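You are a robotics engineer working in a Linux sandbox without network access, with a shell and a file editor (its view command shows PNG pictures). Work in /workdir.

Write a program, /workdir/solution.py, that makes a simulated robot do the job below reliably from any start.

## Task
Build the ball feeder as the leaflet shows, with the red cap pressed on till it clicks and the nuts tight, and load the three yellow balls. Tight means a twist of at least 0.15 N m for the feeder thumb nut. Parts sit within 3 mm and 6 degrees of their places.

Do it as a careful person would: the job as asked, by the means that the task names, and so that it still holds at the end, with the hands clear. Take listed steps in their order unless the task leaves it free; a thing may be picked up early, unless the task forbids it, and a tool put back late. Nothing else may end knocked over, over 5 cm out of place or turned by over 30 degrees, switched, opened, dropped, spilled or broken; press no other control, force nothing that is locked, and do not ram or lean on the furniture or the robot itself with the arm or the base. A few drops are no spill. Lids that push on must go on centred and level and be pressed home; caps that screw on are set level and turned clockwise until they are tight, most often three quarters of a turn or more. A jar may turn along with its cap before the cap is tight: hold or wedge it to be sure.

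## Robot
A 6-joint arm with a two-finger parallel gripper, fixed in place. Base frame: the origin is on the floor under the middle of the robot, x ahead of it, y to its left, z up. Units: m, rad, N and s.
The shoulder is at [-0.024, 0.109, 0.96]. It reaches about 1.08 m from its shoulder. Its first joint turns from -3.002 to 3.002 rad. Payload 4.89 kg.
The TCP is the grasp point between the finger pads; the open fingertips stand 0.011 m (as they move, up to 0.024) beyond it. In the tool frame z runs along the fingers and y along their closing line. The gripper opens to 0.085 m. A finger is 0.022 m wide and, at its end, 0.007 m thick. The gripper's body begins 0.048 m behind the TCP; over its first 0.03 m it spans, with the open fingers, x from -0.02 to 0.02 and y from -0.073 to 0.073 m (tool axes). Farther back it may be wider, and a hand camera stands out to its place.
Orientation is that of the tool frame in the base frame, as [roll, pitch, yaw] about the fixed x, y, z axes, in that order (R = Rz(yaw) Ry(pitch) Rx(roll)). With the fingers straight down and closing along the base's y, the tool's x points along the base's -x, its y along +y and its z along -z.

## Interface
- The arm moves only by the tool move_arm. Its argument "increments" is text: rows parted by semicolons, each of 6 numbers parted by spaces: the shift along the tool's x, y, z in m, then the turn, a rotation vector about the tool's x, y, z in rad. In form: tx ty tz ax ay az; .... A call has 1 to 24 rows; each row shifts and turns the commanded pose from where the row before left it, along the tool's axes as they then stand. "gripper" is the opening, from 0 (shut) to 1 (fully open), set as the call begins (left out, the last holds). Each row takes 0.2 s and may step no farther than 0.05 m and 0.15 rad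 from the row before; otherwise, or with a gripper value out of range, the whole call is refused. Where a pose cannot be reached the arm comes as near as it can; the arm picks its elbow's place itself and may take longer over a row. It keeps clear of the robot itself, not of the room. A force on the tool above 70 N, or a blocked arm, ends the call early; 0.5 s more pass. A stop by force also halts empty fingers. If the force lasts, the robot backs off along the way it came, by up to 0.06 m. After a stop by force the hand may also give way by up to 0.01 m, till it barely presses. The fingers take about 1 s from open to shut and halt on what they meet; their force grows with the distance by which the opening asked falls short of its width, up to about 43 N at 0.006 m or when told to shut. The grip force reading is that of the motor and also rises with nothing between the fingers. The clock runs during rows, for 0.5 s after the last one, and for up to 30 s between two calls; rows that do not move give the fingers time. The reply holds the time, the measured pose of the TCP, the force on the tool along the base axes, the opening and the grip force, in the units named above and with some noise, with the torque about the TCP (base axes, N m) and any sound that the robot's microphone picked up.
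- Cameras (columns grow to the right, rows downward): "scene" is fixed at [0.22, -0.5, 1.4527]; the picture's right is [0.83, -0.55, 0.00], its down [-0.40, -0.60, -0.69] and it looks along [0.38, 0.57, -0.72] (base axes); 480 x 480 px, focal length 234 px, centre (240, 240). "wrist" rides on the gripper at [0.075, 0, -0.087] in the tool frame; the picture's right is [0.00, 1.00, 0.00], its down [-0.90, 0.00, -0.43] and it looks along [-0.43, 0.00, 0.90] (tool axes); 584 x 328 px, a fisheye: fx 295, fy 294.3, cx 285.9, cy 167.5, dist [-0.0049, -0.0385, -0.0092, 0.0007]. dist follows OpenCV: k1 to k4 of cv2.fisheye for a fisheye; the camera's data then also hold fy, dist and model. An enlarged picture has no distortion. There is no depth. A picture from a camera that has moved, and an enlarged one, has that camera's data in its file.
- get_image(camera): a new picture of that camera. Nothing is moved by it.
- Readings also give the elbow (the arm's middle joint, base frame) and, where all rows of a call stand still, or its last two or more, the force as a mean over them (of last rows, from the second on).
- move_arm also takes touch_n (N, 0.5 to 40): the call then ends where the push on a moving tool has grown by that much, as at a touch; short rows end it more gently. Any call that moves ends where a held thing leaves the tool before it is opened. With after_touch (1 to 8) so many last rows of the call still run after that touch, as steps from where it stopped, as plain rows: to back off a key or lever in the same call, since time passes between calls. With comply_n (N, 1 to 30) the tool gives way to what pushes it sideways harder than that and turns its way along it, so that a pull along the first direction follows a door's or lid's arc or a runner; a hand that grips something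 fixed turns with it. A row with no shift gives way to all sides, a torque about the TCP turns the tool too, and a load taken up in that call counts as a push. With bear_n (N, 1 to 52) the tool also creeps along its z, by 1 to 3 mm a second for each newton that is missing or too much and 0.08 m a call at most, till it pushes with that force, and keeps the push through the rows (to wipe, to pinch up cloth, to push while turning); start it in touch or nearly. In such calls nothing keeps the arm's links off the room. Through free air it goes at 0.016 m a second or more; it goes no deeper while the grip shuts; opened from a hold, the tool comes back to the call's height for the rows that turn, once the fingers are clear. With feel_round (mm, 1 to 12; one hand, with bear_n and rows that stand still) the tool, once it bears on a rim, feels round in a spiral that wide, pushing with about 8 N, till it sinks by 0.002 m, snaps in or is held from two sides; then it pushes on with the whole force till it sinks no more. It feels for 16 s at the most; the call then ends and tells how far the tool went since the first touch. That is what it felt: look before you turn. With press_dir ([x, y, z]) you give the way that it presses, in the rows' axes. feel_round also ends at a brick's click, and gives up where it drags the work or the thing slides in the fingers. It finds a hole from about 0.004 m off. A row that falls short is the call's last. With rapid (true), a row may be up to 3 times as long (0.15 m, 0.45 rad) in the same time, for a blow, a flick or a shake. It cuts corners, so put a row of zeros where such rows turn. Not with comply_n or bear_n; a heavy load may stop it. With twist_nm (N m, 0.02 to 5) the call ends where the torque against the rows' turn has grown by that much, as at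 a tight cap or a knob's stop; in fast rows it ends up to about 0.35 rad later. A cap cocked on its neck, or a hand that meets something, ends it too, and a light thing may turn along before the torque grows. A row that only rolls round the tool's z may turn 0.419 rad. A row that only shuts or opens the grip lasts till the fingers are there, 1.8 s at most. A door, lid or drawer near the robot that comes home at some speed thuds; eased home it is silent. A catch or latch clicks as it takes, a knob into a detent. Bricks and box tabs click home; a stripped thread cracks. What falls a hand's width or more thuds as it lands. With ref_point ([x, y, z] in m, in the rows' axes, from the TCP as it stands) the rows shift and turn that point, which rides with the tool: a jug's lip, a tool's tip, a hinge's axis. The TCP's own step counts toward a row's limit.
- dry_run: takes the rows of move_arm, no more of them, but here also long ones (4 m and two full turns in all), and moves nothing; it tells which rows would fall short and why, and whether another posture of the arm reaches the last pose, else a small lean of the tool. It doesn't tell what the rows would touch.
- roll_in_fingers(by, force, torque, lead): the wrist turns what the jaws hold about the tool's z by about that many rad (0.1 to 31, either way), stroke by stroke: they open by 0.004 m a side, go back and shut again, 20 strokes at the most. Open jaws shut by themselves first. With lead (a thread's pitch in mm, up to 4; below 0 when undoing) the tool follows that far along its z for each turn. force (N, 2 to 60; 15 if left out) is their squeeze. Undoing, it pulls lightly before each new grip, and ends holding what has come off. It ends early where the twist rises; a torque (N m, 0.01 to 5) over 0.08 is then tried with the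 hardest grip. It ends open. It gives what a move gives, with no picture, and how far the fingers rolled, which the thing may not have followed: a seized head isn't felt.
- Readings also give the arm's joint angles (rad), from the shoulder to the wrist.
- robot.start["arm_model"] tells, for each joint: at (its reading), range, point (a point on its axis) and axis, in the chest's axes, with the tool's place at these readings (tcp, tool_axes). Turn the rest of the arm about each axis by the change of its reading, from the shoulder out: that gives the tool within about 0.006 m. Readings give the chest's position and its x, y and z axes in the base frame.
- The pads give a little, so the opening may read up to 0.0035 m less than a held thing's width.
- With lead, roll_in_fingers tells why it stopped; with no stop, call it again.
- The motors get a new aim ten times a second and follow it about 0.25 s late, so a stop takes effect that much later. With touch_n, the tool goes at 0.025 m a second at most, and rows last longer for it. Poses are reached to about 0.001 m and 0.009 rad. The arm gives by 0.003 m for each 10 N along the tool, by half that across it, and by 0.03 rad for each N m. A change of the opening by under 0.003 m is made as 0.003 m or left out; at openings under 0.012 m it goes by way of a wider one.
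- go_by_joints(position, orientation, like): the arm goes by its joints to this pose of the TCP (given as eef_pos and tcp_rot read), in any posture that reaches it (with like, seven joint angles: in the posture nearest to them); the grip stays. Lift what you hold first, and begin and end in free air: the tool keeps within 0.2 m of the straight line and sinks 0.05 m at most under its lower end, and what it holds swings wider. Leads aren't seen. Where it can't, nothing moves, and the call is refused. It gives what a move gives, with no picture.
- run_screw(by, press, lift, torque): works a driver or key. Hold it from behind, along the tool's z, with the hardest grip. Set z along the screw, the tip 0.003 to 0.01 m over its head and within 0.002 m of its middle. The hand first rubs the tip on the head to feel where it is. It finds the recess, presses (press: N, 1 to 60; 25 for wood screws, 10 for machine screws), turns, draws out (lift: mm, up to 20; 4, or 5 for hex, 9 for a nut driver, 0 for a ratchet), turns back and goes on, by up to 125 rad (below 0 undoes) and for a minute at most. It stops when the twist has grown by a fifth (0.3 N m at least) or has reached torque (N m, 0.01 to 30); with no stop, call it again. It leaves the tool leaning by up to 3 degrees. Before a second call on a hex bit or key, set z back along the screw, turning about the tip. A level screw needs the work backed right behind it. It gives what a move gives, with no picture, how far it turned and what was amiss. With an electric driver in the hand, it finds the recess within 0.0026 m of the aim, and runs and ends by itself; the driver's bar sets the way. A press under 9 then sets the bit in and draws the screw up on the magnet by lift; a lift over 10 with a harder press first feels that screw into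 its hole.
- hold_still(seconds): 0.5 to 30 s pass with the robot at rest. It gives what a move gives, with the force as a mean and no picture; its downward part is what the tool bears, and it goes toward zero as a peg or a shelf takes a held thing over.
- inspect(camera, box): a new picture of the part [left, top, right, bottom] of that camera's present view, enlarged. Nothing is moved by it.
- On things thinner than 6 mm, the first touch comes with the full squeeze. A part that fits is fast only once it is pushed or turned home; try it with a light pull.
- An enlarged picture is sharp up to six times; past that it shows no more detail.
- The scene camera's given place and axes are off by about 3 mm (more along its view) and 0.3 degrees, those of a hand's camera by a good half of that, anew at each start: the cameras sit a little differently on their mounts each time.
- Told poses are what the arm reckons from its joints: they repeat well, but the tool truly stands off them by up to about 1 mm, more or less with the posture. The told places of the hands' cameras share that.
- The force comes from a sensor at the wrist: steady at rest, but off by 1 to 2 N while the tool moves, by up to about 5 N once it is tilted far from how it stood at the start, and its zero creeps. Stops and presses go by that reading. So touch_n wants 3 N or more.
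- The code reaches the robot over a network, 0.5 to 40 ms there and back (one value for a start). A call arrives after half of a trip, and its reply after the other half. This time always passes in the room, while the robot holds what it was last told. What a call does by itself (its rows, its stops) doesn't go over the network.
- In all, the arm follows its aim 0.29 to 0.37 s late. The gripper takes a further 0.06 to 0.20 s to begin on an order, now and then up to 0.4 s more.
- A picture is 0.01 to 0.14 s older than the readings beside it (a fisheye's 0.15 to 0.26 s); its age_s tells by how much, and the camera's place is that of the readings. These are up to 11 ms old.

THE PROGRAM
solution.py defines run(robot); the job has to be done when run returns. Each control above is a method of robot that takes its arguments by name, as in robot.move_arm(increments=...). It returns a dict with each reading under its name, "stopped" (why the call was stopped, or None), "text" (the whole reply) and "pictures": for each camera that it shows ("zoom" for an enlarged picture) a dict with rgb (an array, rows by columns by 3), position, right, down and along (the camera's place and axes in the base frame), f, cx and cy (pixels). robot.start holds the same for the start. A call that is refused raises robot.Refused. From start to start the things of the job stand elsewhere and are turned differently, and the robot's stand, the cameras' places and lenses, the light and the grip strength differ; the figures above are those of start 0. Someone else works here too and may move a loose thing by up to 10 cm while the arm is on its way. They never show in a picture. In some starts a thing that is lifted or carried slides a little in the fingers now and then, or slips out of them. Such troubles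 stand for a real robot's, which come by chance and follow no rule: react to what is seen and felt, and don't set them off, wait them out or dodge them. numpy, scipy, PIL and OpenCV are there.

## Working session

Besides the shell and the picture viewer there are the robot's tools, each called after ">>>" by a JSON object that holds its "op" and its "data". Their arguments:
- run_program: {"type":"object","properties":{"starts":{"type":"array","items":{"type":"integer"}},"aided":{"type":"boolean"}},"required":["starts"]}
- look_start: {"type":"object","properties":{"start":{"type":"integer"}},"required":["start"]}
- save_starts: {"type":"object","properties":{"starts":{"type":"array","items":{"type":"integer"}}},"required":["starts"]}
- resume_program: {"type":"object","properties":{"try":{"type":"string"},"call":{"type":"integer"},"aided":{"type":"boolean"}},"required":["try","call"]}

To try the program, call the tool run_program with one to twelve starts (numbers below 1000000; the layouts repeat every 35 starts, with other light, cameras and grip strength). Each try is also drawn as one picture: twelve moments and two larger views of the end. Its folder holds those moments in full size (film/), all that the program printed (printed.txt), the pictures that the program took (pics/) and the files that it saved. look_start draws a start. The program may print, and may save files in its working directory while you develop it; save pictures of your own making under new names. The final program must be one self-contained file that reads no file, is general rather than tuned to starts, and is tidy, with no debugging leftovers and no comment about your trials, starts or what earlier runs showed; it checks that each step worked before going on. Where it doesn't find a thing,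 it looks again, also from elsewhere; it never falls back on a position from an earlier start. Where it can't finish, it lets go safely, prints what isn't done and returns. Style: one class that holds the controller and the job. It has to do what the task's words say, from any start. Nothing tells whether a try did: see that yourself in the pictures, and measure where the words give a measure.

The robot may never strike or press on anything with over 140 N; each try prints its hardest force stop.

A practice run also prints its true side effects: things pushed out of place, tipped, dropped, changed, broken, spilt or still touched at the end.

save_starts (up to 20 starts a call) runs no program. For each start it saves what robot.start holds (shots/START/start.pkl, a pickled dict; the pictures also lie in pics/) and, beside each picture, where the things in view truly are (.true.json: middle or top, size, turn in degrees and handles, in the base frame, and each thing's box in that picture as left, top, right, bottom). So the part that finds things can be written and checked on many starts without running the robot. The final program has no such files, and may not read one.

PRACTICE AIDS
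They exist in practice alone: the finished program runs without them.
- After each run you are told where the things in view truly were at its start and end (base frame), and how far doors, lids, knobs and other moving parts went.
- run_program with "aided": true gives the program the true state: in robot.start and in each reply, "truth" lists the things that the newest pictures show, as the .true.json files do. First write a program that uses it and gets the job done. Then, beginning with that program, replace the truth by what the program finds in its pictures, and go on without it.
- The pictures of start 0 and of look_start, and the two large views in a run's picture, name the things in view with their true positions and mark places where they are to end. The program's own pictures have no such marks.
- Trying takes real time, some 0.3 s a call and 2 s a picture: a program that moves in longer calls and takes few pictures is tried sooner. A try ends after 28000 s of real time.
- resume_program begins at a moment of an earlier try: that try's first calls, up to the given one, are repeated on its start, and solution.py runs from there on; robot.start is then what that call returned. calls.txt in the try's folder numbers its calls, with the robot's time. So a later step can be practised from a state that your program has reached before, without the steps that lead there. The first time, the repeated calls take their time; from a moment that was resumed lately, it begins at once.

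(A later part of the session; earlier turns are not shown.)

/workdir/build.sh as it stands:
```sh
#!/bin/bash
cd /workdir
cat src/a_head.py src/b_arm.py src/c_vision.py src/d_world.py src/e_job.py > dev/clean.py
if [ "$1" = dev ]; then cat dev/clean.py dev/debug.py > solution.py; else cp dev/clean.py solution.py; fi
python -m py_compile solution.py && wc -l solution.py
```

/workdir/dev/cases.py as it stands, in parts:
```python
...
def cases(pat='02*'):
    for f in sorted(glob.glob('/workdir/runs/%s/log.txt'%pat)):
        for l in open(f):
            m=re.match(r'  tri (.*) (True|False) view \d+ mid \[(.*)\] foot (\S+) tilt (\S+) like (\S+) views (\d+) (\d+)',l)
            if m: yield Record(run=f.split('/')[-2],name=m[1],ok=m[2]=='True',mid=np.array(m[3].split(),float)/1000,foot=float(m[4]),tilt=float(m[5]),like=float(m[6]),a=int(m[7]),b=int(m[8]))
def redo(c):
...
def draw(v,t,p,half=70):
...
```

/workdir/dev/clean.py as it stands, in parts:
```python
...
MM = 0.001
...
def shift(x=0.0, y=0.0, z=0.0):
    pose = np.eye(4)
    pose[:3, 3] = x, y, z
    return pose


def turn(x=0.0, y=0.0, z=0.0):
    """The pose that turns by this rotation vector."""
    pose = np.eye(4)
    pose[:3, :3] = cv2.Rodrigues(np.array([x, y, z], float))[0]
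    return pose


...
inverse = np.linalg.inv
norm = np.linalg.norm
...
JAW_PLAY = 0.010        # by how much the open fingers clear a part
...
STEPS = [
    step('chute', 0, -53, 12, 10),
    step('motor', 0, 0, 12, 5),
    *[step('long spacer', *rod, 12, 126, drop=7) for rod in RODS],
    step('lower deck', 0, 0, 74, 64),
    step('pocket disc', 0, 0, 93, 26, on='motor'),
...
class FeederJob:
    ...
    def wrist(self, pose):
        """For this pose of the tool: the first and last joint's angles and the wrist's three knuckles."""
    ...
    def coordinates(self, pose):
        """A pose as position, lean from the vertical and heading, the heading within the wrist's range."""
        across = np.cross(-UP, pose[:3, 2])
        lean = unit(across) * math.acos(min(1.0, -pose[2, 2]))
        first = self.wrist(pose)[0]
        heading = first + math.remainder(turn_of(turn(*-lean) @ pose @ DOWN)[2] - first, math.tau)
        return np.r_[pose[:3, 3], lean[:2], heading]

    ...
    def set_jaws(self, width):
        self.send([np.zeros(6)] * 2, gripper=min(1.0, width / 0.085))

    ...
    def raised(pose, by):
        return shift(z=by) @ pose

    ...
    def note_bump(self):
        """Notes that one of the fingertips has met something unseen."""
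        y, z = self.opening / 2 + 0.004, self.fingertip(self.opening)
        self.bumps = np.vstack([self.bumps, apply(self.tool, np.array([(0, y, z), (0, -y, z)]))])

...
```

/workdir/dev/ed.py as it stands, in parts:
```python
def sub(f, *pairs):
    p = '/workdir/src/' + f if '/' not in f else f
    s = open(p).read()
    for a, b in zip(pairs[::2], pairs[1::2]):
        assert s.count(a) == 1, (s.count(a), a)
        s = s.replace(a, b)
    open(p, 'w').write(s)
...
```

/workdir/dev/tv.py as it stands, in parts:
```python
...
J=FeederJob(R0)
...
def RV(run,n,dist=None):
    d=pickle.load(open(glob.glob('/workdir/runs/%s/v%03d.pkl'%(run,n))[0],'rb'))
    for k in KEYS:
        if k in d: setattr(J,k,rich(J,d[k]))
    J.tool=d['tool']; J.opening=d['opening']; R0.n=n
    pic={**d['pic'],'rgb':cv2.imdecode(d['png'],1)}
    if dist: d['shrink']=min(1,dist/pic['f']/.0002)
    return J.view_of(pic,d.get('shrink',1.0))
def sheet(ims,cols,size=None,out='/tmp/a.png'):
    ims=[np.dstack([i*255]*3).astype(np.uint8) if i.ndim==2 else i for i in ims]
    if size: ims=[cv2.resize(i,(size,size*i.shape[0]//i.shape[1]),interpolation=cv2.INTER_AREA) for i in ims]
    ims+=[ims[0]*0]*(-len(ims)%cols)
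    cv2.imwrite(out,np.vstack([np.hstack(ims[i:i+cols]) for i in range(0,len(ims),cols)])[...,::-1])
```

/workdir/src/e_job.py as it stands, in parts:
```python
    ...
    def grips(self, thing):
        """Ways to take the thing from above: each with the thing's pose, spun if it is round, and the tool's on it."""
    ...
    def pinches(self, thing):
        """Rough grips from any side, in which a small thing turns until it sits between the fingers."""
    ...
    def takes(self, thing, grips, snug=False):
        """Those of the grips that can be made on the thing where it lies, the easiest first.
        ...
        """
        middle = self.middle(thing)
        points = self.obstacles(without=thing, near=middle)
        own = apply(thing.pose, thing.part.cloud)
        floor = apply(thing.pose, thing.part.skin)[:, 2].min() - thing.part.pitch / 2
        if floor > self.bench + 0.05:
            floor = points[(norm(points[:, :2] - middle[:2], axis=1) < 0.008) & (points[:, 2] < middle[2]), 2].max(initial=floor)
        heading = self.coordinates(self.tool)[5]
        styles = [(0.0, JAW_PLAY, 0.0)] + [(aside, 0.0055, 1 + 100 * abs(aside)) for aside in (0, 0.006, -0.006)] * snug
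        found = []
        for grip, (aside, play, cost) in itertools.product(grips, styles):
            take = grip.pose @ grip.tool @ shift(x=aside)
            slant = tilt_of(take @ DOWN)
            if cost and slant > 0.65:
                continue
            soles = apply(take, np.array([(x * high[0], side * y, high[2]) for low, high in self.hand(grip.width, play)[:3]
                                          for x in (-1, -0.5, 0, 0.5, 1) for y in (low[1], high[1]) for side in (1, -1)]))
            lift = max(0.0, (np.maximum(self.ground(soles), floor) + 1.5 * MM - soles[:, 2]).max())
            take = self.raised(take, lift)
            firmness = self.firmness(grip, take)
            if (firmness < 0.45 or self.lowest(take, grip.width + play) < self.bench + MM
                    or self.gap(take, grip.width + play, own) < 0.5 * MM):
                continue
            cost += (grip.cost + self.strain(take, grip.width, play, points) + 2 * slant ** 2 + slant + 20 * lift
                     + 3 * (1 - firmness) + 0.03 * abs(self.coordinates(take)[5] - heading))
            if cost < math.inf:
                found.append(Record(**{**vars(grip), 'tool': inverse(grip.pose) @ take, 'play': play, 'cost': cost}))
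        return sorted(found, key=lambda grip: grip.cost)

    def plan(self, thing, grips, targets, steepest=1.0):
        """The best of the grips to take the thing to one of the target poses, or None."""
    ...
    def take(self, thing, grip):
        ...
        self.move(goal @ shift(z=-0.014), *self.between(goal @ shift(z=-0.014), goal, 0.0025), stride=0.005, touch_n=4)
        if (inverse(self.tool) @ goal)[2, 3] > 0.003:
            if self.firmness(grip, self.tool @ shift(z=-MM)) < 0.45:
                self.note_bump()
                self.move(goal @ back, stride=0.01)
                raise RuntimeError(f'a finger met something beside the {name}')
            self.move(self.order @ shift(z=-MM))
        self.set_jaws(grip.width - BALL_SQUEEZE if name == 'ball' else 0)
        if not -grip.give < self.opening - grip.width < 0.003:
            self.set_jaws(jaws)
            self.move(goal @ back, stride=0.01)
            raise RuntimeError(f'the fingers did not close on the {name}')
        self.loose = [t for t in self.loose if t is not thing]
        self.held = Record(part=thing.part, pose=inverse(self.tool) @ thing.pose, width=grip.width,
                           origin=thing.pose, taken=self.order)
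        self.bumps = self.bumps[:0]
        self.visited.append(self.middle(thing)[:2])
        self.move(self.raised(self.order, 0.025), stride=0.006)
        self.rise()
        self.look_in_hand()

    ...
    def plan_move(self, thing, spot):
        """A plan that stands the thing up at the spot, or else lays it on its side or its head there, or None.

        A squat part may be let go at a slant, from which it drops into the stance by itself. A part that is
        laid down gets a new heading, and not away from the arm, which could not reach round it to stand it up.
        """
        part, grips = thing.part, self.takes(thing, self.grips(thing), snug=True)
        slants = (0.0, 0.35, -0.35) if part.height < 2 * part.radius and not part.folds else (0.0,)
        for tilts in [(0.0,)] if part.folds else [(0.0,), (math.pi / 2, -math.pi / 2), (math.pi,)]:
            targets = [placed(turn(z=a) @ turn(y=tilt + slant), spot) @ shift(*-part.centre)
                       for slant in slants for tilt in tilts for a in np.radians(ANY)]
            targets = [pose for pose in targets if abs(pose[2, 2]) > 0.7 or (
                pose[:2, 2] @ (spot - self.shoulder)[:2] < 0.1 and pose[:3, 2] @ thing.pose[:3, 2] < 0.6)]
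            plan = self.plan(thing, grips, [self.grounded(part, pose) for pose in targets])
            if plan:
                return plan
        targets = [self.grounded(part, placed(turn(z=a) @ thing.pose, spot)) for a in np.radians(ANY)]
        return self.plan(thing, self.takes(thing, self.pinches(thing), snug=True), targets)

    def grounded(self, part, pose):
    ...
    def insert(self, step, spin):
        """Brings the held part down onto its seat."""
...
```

View /tmp/a.png

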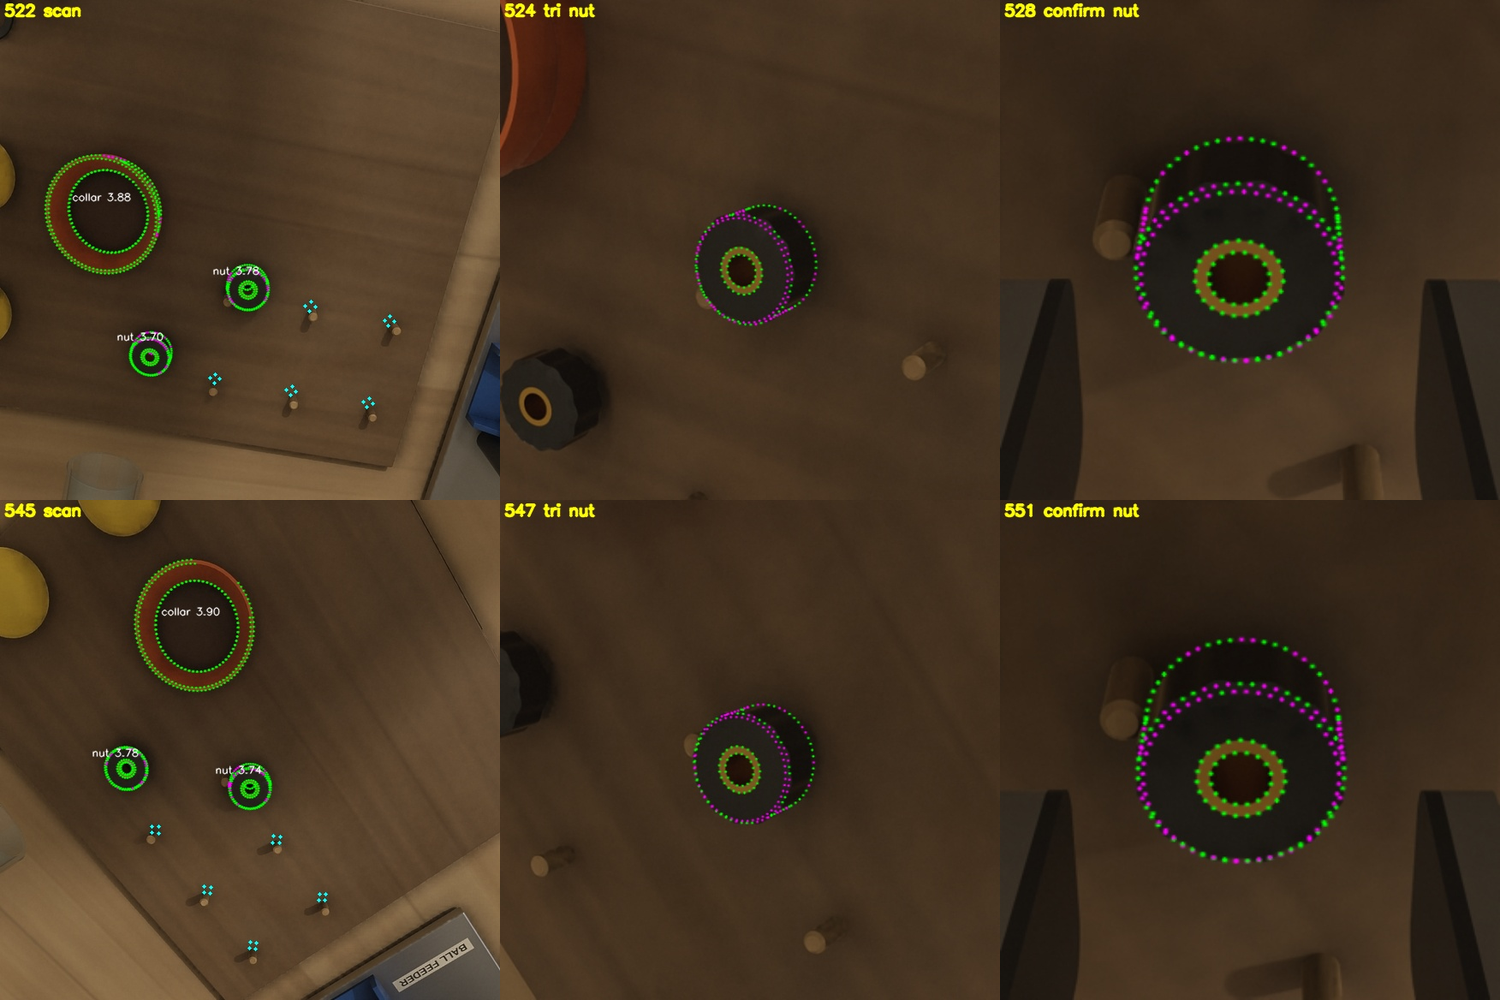

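```bash
cd /workdir && python3 - <<'E'
import sys; sys.path.insert(0,'dev')
from ed import *
sub('src/e_job.py','''        if not -grip.give < self.opening - grip.width < 0.003:
            self.set_jaws(jaws)
''','''        if not -grip.give < self.opening - grip.width < 0.003:
            if self.opening > grip.width:
                self.note_bump()
            self.set_jaws(jaws)
''')
E
grep -B9 "did not close on the cap" runs/026_start24/log.txt | grep -E "plan|gripper': 0.0|MISHAP|touch_n': 4|confirm" | sed -E 's/ M=\[[^]]*\]//' | cut -c1-150;  grep -E "plan cap|tri cap" runs/026_start24/log.txt | cut -c1-170; grep -h MISHAP runs/02[3-6]*/log.txt | sort | uniq -c | sort -rn
```

```text
  fit confirm cap view 290 share 0.67 like 2.57 moved [-0.13 -0.56 -0.  ] [ 0.   -0.   -0.35] 
   #293 t542 move {'touch_n': 4} n=8 p=[881.2 -14.  774.1] F=[0.2, -0.2, 1.0] w=29.6 g=0  
   #294 t544 move {'gripper': 0.0} n=2 p=[882.8 -13.8 780.1] F=[-0.6, -0.4, 0.9] w=0.0 g=26 stopped in row 2: the held thing left the tool; the comman
MISHAP the fingers did not close on the cap
  fit confirm cap view 319 share 0.73 like 2.52 moved [-0.26  0.22 -0.  ] [-0.   -0.    0.04] 
   #321 t600 move {'touch_n': 4} n=8 p=[886.  -13.7 775.5] F=[-0.2, -0.1, 0.7] w=26.8 g=0  
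   #322 t602 move {'gripper': 0.0} n=2 p=[887.3 -13.8 780.2] F=[0.5, -0.6, 8.8] w=0.0 g=22  
MISHAP the fingers did not close on the cap
  fit confirm cap view 346 share 0.72 like 2.52 moved [-0.67  0.3  -0.  ] [-0.   -0.   -0.17] 
   #348 t652 move {'touch_n': 4} n=8 p=[888.6 -15.6 774.4] F=[-0.1, -0.4, 0.4] w=28.0 g=0  
   #349 t654 move {'gripper': 0.0} n=2 p=[889.4 -15.2 780. ] F=[-1.1, 0.0, 10.3] w=0.0 g=22  
MISHAP the fingers did not close on the cap
  tri cap True view 274 mid [881.16 -13.26 748.84] foot 0.2 tilt 90.0 like 2.75 views 272 274 1.1s
  tri cap True view 286 mid [881.04 -13.33 748.84] foot 0.2 tilt 90.0 like 2.83 views 284 286 1.3s
  plan cap 0.2s cost 1.92 width 19 play 10 firm 0.60 low 9.5 take [ 0.  0. 90.] put [ 0. -0. 15.] to tilt 90
  tri cap True view 303 mid [886.47 -14.17 748.84] foot 0.2 tilt 90.0 like 2.79 views 300 303 1.3s
  tri cap True view 315 mid [886.76 -14.22 748.84] foot 0.2 tilt 90.0 like 2.80 views 313 315 1.2s
  plan cap 0.3s cost 1.95 width 17 play 10 firm 0.60 low 9.5 take [ -0.  -0. -90.] put [  0.  -0. -15.] to tilt 90
  tri cap True view 330 mid [889.15 -15.03 749.02] foot 0.2 tilt 90.0 like 2.79 views 328 330 1.2s
  tri cap True view 342 mid [889.41 -15.31 748.93] foot 0.2 tilt 90.0 like 2.81 views 340 342 1.3s
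  plan cap 0.4s cost 1.94 width 19 play 10 firm 0.60 low 9.5 take [ -0.  -0. -75.] put [  0.  -0. -15.] to tilt 90
  tri cap True view 357 mid [884.94 -17.57 748.83] foot 0.2 tilt 90.0 like 2.73 views 355 357 1.2s
  tri cap True view 369 mid [884.93 -17.11 748.84] foot 0.2 tilt 90.0 like 2.71 views 367 369 1.2s
  plan cap 0.1s cost 5.88 width 13 play 6 firm 0.55 low 9.5 take [  7.03 -29.16  13.56] put [-0.  0. 75.] to tilt 90
  tri cap True view 391 mid [666.82  93.17 749.01] foot 0.2 tilt 90.0 like 2.73 views 389 391 1.2s
  tri cap True view 402 mid [666.97  93.12 748.94] foot 0.2 tilt 90.0 like 2.77 views 400 402 1.3s
  plan cap 0.1s cost 0.37 width 17 play 10 firm 0.95 low 1.5 take [ -0.    -0.   -12.26] put [  0.   0. -75.] to tilt 90
  tri cap True view 428 mid [ 706.42 -142.6   756.8 ] foot 8.2 tilt 90.0 like 2.90 views 426 428 1.1s
  tri cap True view 440 mid [ 706.38 -142.77  756.99] foot 8.2 tilt 90.0 like 2.88 views 438 440 1.1s
  plan cap 0.1s cost 4.10 width 17 play 10 firm 0.79 low 9.5 take [-33.84  -8.95 -75.18] put [ 30.26  17.47 -60.  ] to tilt 20
  tri cap True view 463 mid [678.53  89.39 746.84] foot 0.2 tilt 0.0 like 2.97 views 461 463 0.9s
  plan cap 0.3s cost 1.31 width 17 play 10 firm 1.00 low 2.0 take [-0.   -0.   -9.72] put [ 0.01 -0.05  0.32] to tilt 0
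     18 MISHAP the nut can not be taken the right way
      4 MISHAP the pocket disc slipped out of the fingers
      4 MISHAP the motor does not show where it was
      3 MISHAP the short spacer is no longer where it was
      3 MISHAP the fingers did not close on the cap
      3 MISHAP the cap does not show where it was
      2 MISHAP the short spacer slipped out of the fingers
      2 MISHAP the nut slipped out of the fingers
      2 MISHAP the fingers did not close on the nut
      2 MISHAP the fingers can not get at the motor
      2 MISHAP the cap can not be taken the right way
      2 MISHAP the ball slipped out of the fingers
      2 MISHAP no motor could be made out
      1 MISHAP the tube slipped out of the fingers
      1 MISHAP the top deck slipped out of the fingers
      1 MISHAP the nut is no longer where it was
      1 MISHAP the nut does not show where it was
      1 MISHAP the lower deck slipped out of the fingers
      1 MISHAP the long spacer slipped out of the fingers
      1 MISHAP the fingers did not close on the ball
      1 MISHAP the fingers can not get at the nut
      1 MISHAP the chute slipped out of the fingers
      1 MISHAP the chute is no longer where it was
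      1 MISHAP the cap slipped out of the fingers
      1 MISHAP the cap is no longer where it was
      1 MISHAP the ball is not to be seen on its seat
```

```bash
cd /workdir && ./build.sh dev >/dev/null; cat > /tmp/q.py <<'E'
exec(open('/workdir/dev/cases.py').read())
ims=[]
for c in cases('026_start24'):
    if c.name=='cap' and c.b in (286,315,342,369):
        t,a,b=redo(c); p=J.plan_move(t,np.array([.667,.093,J.bench])); ims+=[draw(a,t,p,110)]
        print(c.b,p and (p.cost,p.grip.width), t.pose[:3,2])
sheet(ims,2,700)
E
python3 /tmp/q.py
```

```text
286 (np.float64(1.9222834050393807), np.float64(0.019216694886241226)) [0.37 0.93 0.  ]
315 (np.float64(1.9260528496274973), np.float64(0.01673278158523006)) [0.02 1.   0.  ]
342 (np.float64(1.9278870126090686), np.float64(0.018554575638504156)) [-0.01  1.   -0.  ]
369 (np.float64(5.876131595106922), np.float64(0.013000000000000001)) [-0.23  0.97  0.  ]
```

View /tmp/a.png

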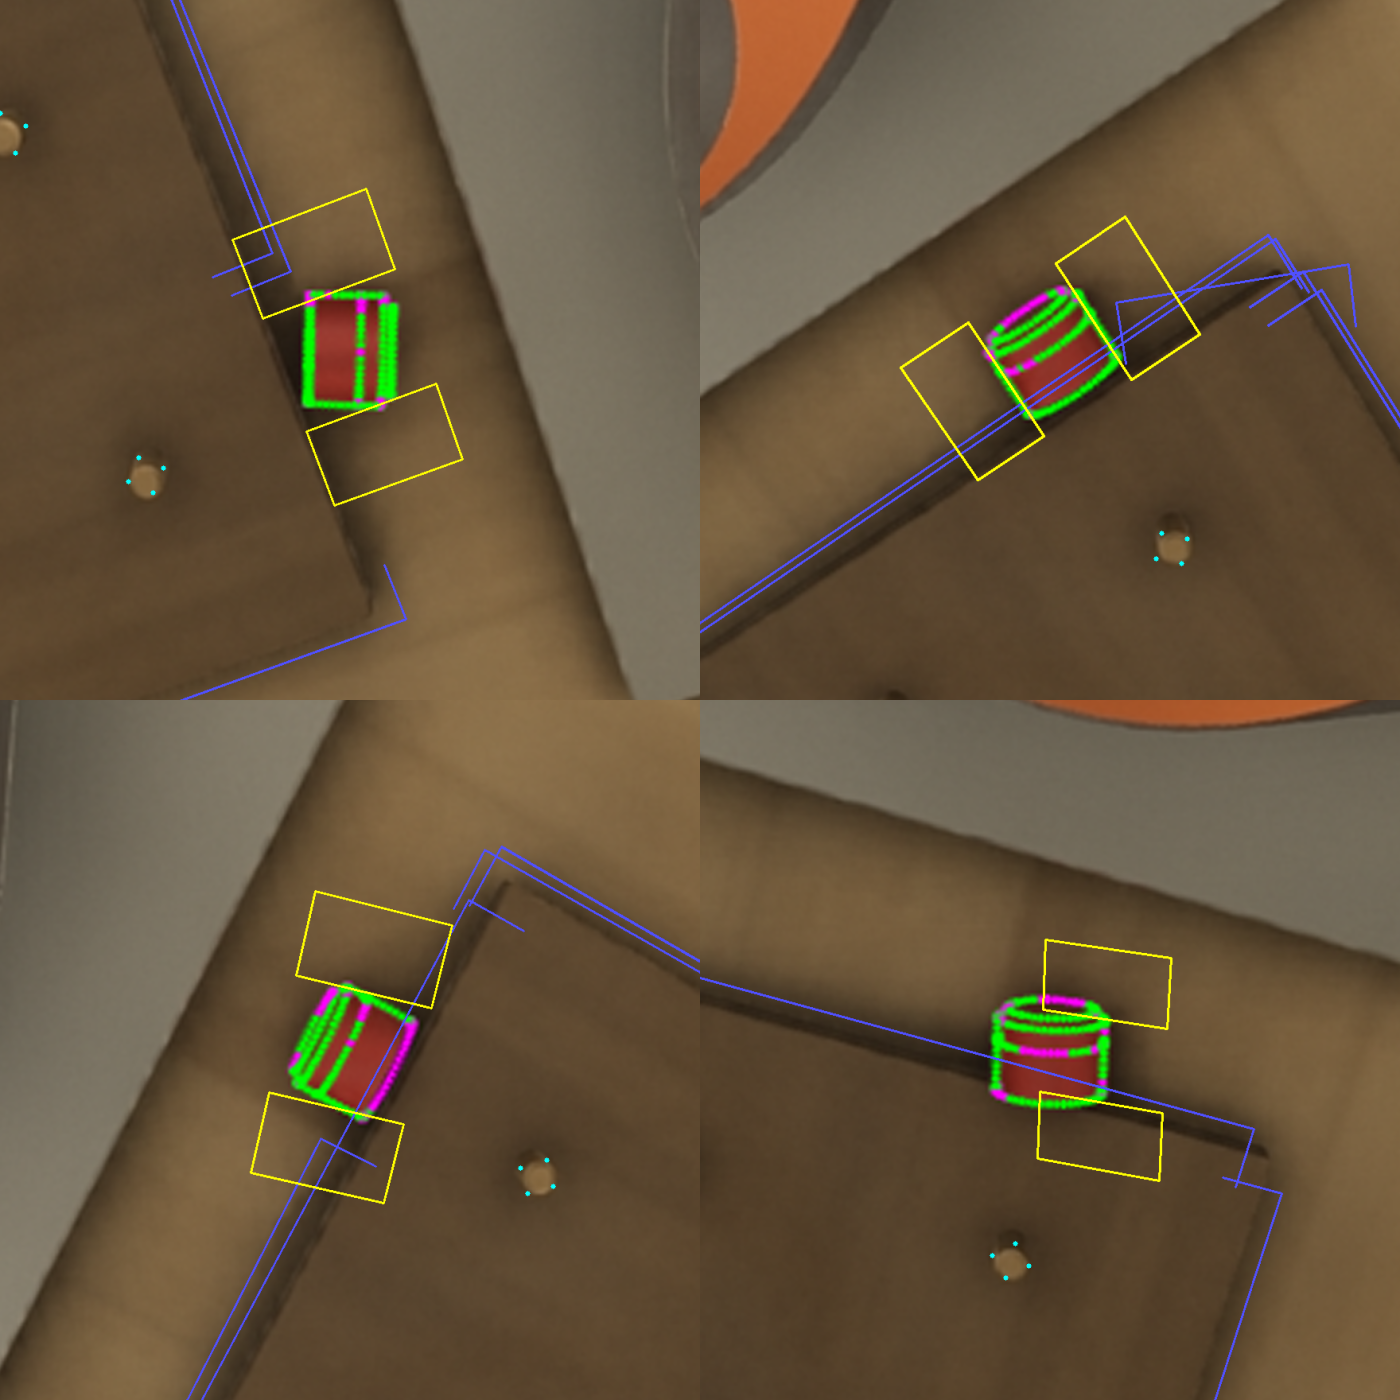

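```bash
cd /workdir && python3 - <<'E'
import sys; sys.path.insert(0,'dev')
from ed import *
sub('src/e_job.py','''        styles = [(0.0, JAW_PLAY, 0.0)] + [(aside, 0.0055, 1 + 100 * abs(aside)) for aside in (0, 0.006, -0.006)] * snug
''','''        styles = [(0.0, JAW_PLAY, 0.0)] + [(aside * MM, 0.0055, 1 + abs(aside) / 10) for aside in (0, 3, -3, 6, -6)] * snug
''','''                found.append(Record(**{**vars(grip), 'tool': inverse(grip.pose) @ take, 'play': play, 'cost': cost}))
''','''                found.append(Record(**dict(vars(grip), tool=inverse(grip.pose) @ take, play=play, cost=cost, firm=firmness > 0.75)))
''','''        return self.plan(thing, self.takes(thing, self.pinches(thing), snug=True), targets)
''','''        grips = self.takes(thing, self.pinches(thing), snug=True)
        return self.plan(thing, [grip for grip in grips if grip.firm], targets) or self.plan(thing, grips, targets)
''')
E
./build.sh dev; python3 /tmp/q.py; tail -30 /tmp/w/log.txt | grep -E "plan|takes"
```

```text
1825 solution.py
286 (np.float64(2.870566777201973), np.float64(0.019216694886241226)) [0.37 0.93 0.  ]
315 (np.float64(1.9260528496274973), np.float64(0.01673278158523006)) [0.02 1.   0.  ]
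342 (np.float64(1.9278870126090686), np.float64(0.018554575638504156)) [-0.01  1.   -0.  ]
369 (np.float64(5.876131595106922), np.float64(0.013000000000000001)) [-0.23  0.97  0.  ]
  takes cap {'snug': True} 0 0.6s
  takes cap {'snug': True} 186 3.2s
  plan cap 0.1s cost 2.87 width 19 play 6 firm 1.00 low 1.5 take [ 16.  -0. -90.] put [  4.14  15.45 -15.  ] to tilt 90
  takes cap {'snug': True} 0 0.7s
  takes cap {'snug': True} 198 3.2s
  plan cap 0.3s cost 1.93 width 17 play 10 firm 0.60 low 9.5 take [ -0.  -0. -90.] put [  0.  -0. -15.] to tilt 90
  takes cap {'snug': True} 0 0.8s
  takes cap {'snug': True} 237 3.9s
  plan cap 0.4s cost 1.93 width 19 play 10 firm 0.60 low 9.5 take [ -0.  -0. -75.] put [  0.  -0. -15.] to tilt 90
  takes cap {'snug': True} 2 0.4s
  plan cap 0.1s cost 5.88 width 13 play 6 firm 0.55 low 9.5 take [  7.03 -29.16  13.56] put [-0.  0. 75.] to tilt 90
```

View /tmp/a.png

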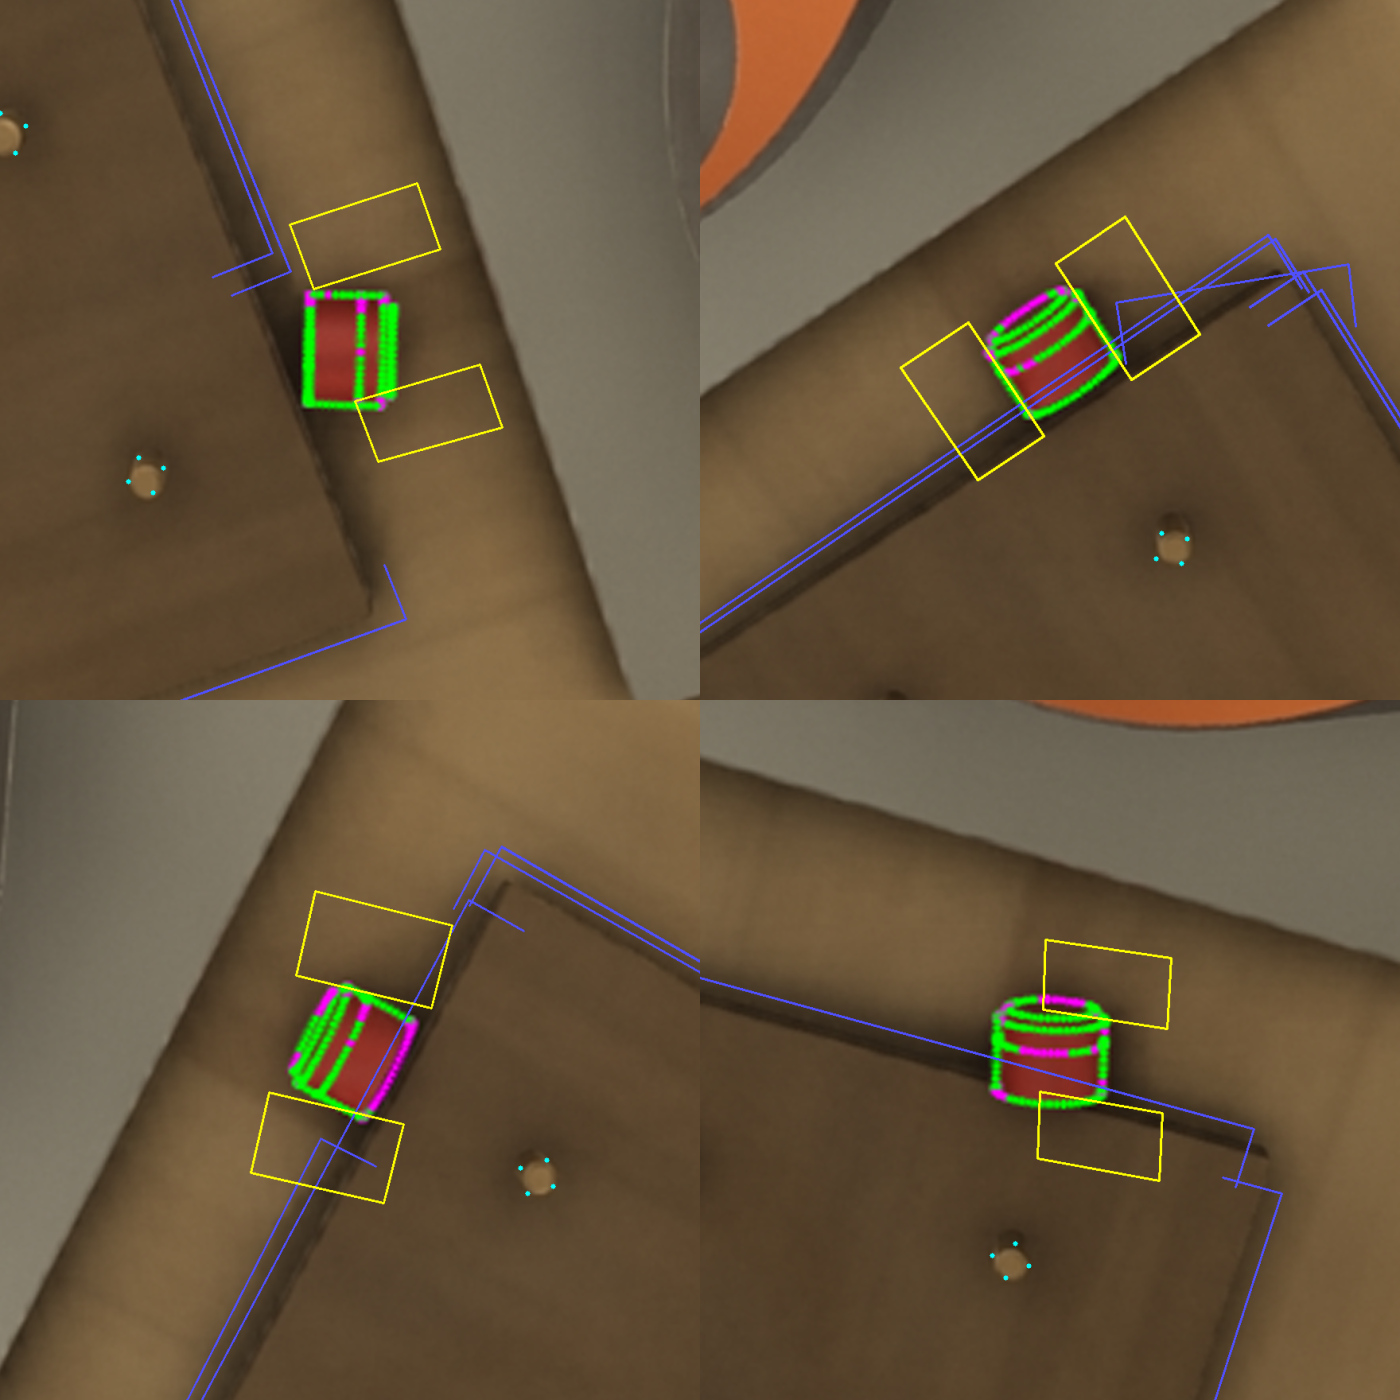

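```bash
cd /workdir && cat > /tmp/q.py <<'E'
exec(open('/workdir/dev/cases.py').read())
for run,n in (('026_start29',524),('026_start24',1578)):
    RV(run,n); J.order=J.tool; base=J.built[0].pose
    J.built=J.built[:13]; J.loose=[t for t in J.loose if t.part.name=='xx']
    for k in range(12,20):
        step=STEPS[k]; part=J.parts[step.name]
        t=Record(part=part,pose=shift(.68,.05,J.bench),score=3)
        seat=J.raised(J.seat(step),step.drop)
        p=J.plan(t,J.takes(t,J.grips(t)),[seat@turn(z=a) for a in np.arange(0,math.tau-.01,math.tau/(t.part.folds or 24))],step.steepest)
        print(run,step.name,p and ('%.2f'%p.cost, np.degrees(J.coordinates(p.target@p.grip.tool)[3:]), '%.4f'%norm(J.wrist(p.target@p.grip.tool)[2][2]-J.shoulder)))
        J.built.append(Record(part=part,pose=J.seat(step)))
E
python3 /tmp/q.py; python3 dev/mock.py 2>&1 | tail -5
```

```text
026_start29 nut ('0.24', array([-0.02, -0.  , 11.79]), '0.8077')
026_start29 nut ('0.24', array([-0.02, -0.  , 11.79]), '0.6828')
026_start29 nut ('0.23', array([-0.02, -0.  , -3.21]), '0.7671')
026_start29 tube ('0.24', array([ 1.61, -7.84, 11.79]), '0.7622')
026_start29 collar ('0.46', array([-0.47, -7.99, -3.21]), '0.7718')
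026_start29 ball ('1.16', array([  3.24, -15.67,  11.79]), '0.7403')
026_start29 ball ('1.16', array([  3.24, -15.67,  11.79]), '0.7403')
026_start29 ball ('1.16', array([  3.24, -15.67,  11.79]), '0.7403')
026_start24 nut ('0.23', array([ 0.01, -0.05, -0.1 ]), '0.7839')
026_start24 nut ('0.23', array([ 0.01, -0.05, -0.1 ]), '0.7378')
026_start24 nut ('0.23', array([  0.01,  -0.05, -15.1 ]), '0.6584')
026_start24 tube ('0.02', array([  0.01,  -0.05, -15.1 ]), '0.7331')
026_start24 collar ('0.25', array([ 0.01, -0.05, -0.1 ]), '0.7414')
026_start24 ball ('0.65', array([  0.01,  -0.05, -75.1 ]), '0.7498')
026_start24 ball ('0.65', array([  0.01,  -0.05, -75.1 ]), '0.7498')
026_start24 ball ('0.65', array([  0.01,  -0.05, -75.1 ]), '0.7498')
  File "<string>", line 1674, in build
  File "<string>", line 1739, in <lambda>
  File "<string>", line 1795, in _
  File "<string>", line 1651, in fit_part
RuntimeError: the ball is not to be seen on its seat
```

```bash
cd /workdir && ./build.sh dev && cat dev/opt.py && df -h /workdir | tail -1 && free -g | head -2
```

```text
1825 solution.py
dict()
/dev/vda        252G  8.7G   73G  11% /
               total        used        free      shared  buff/cache   available
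Mem:               3           0           3           0           0           3
```

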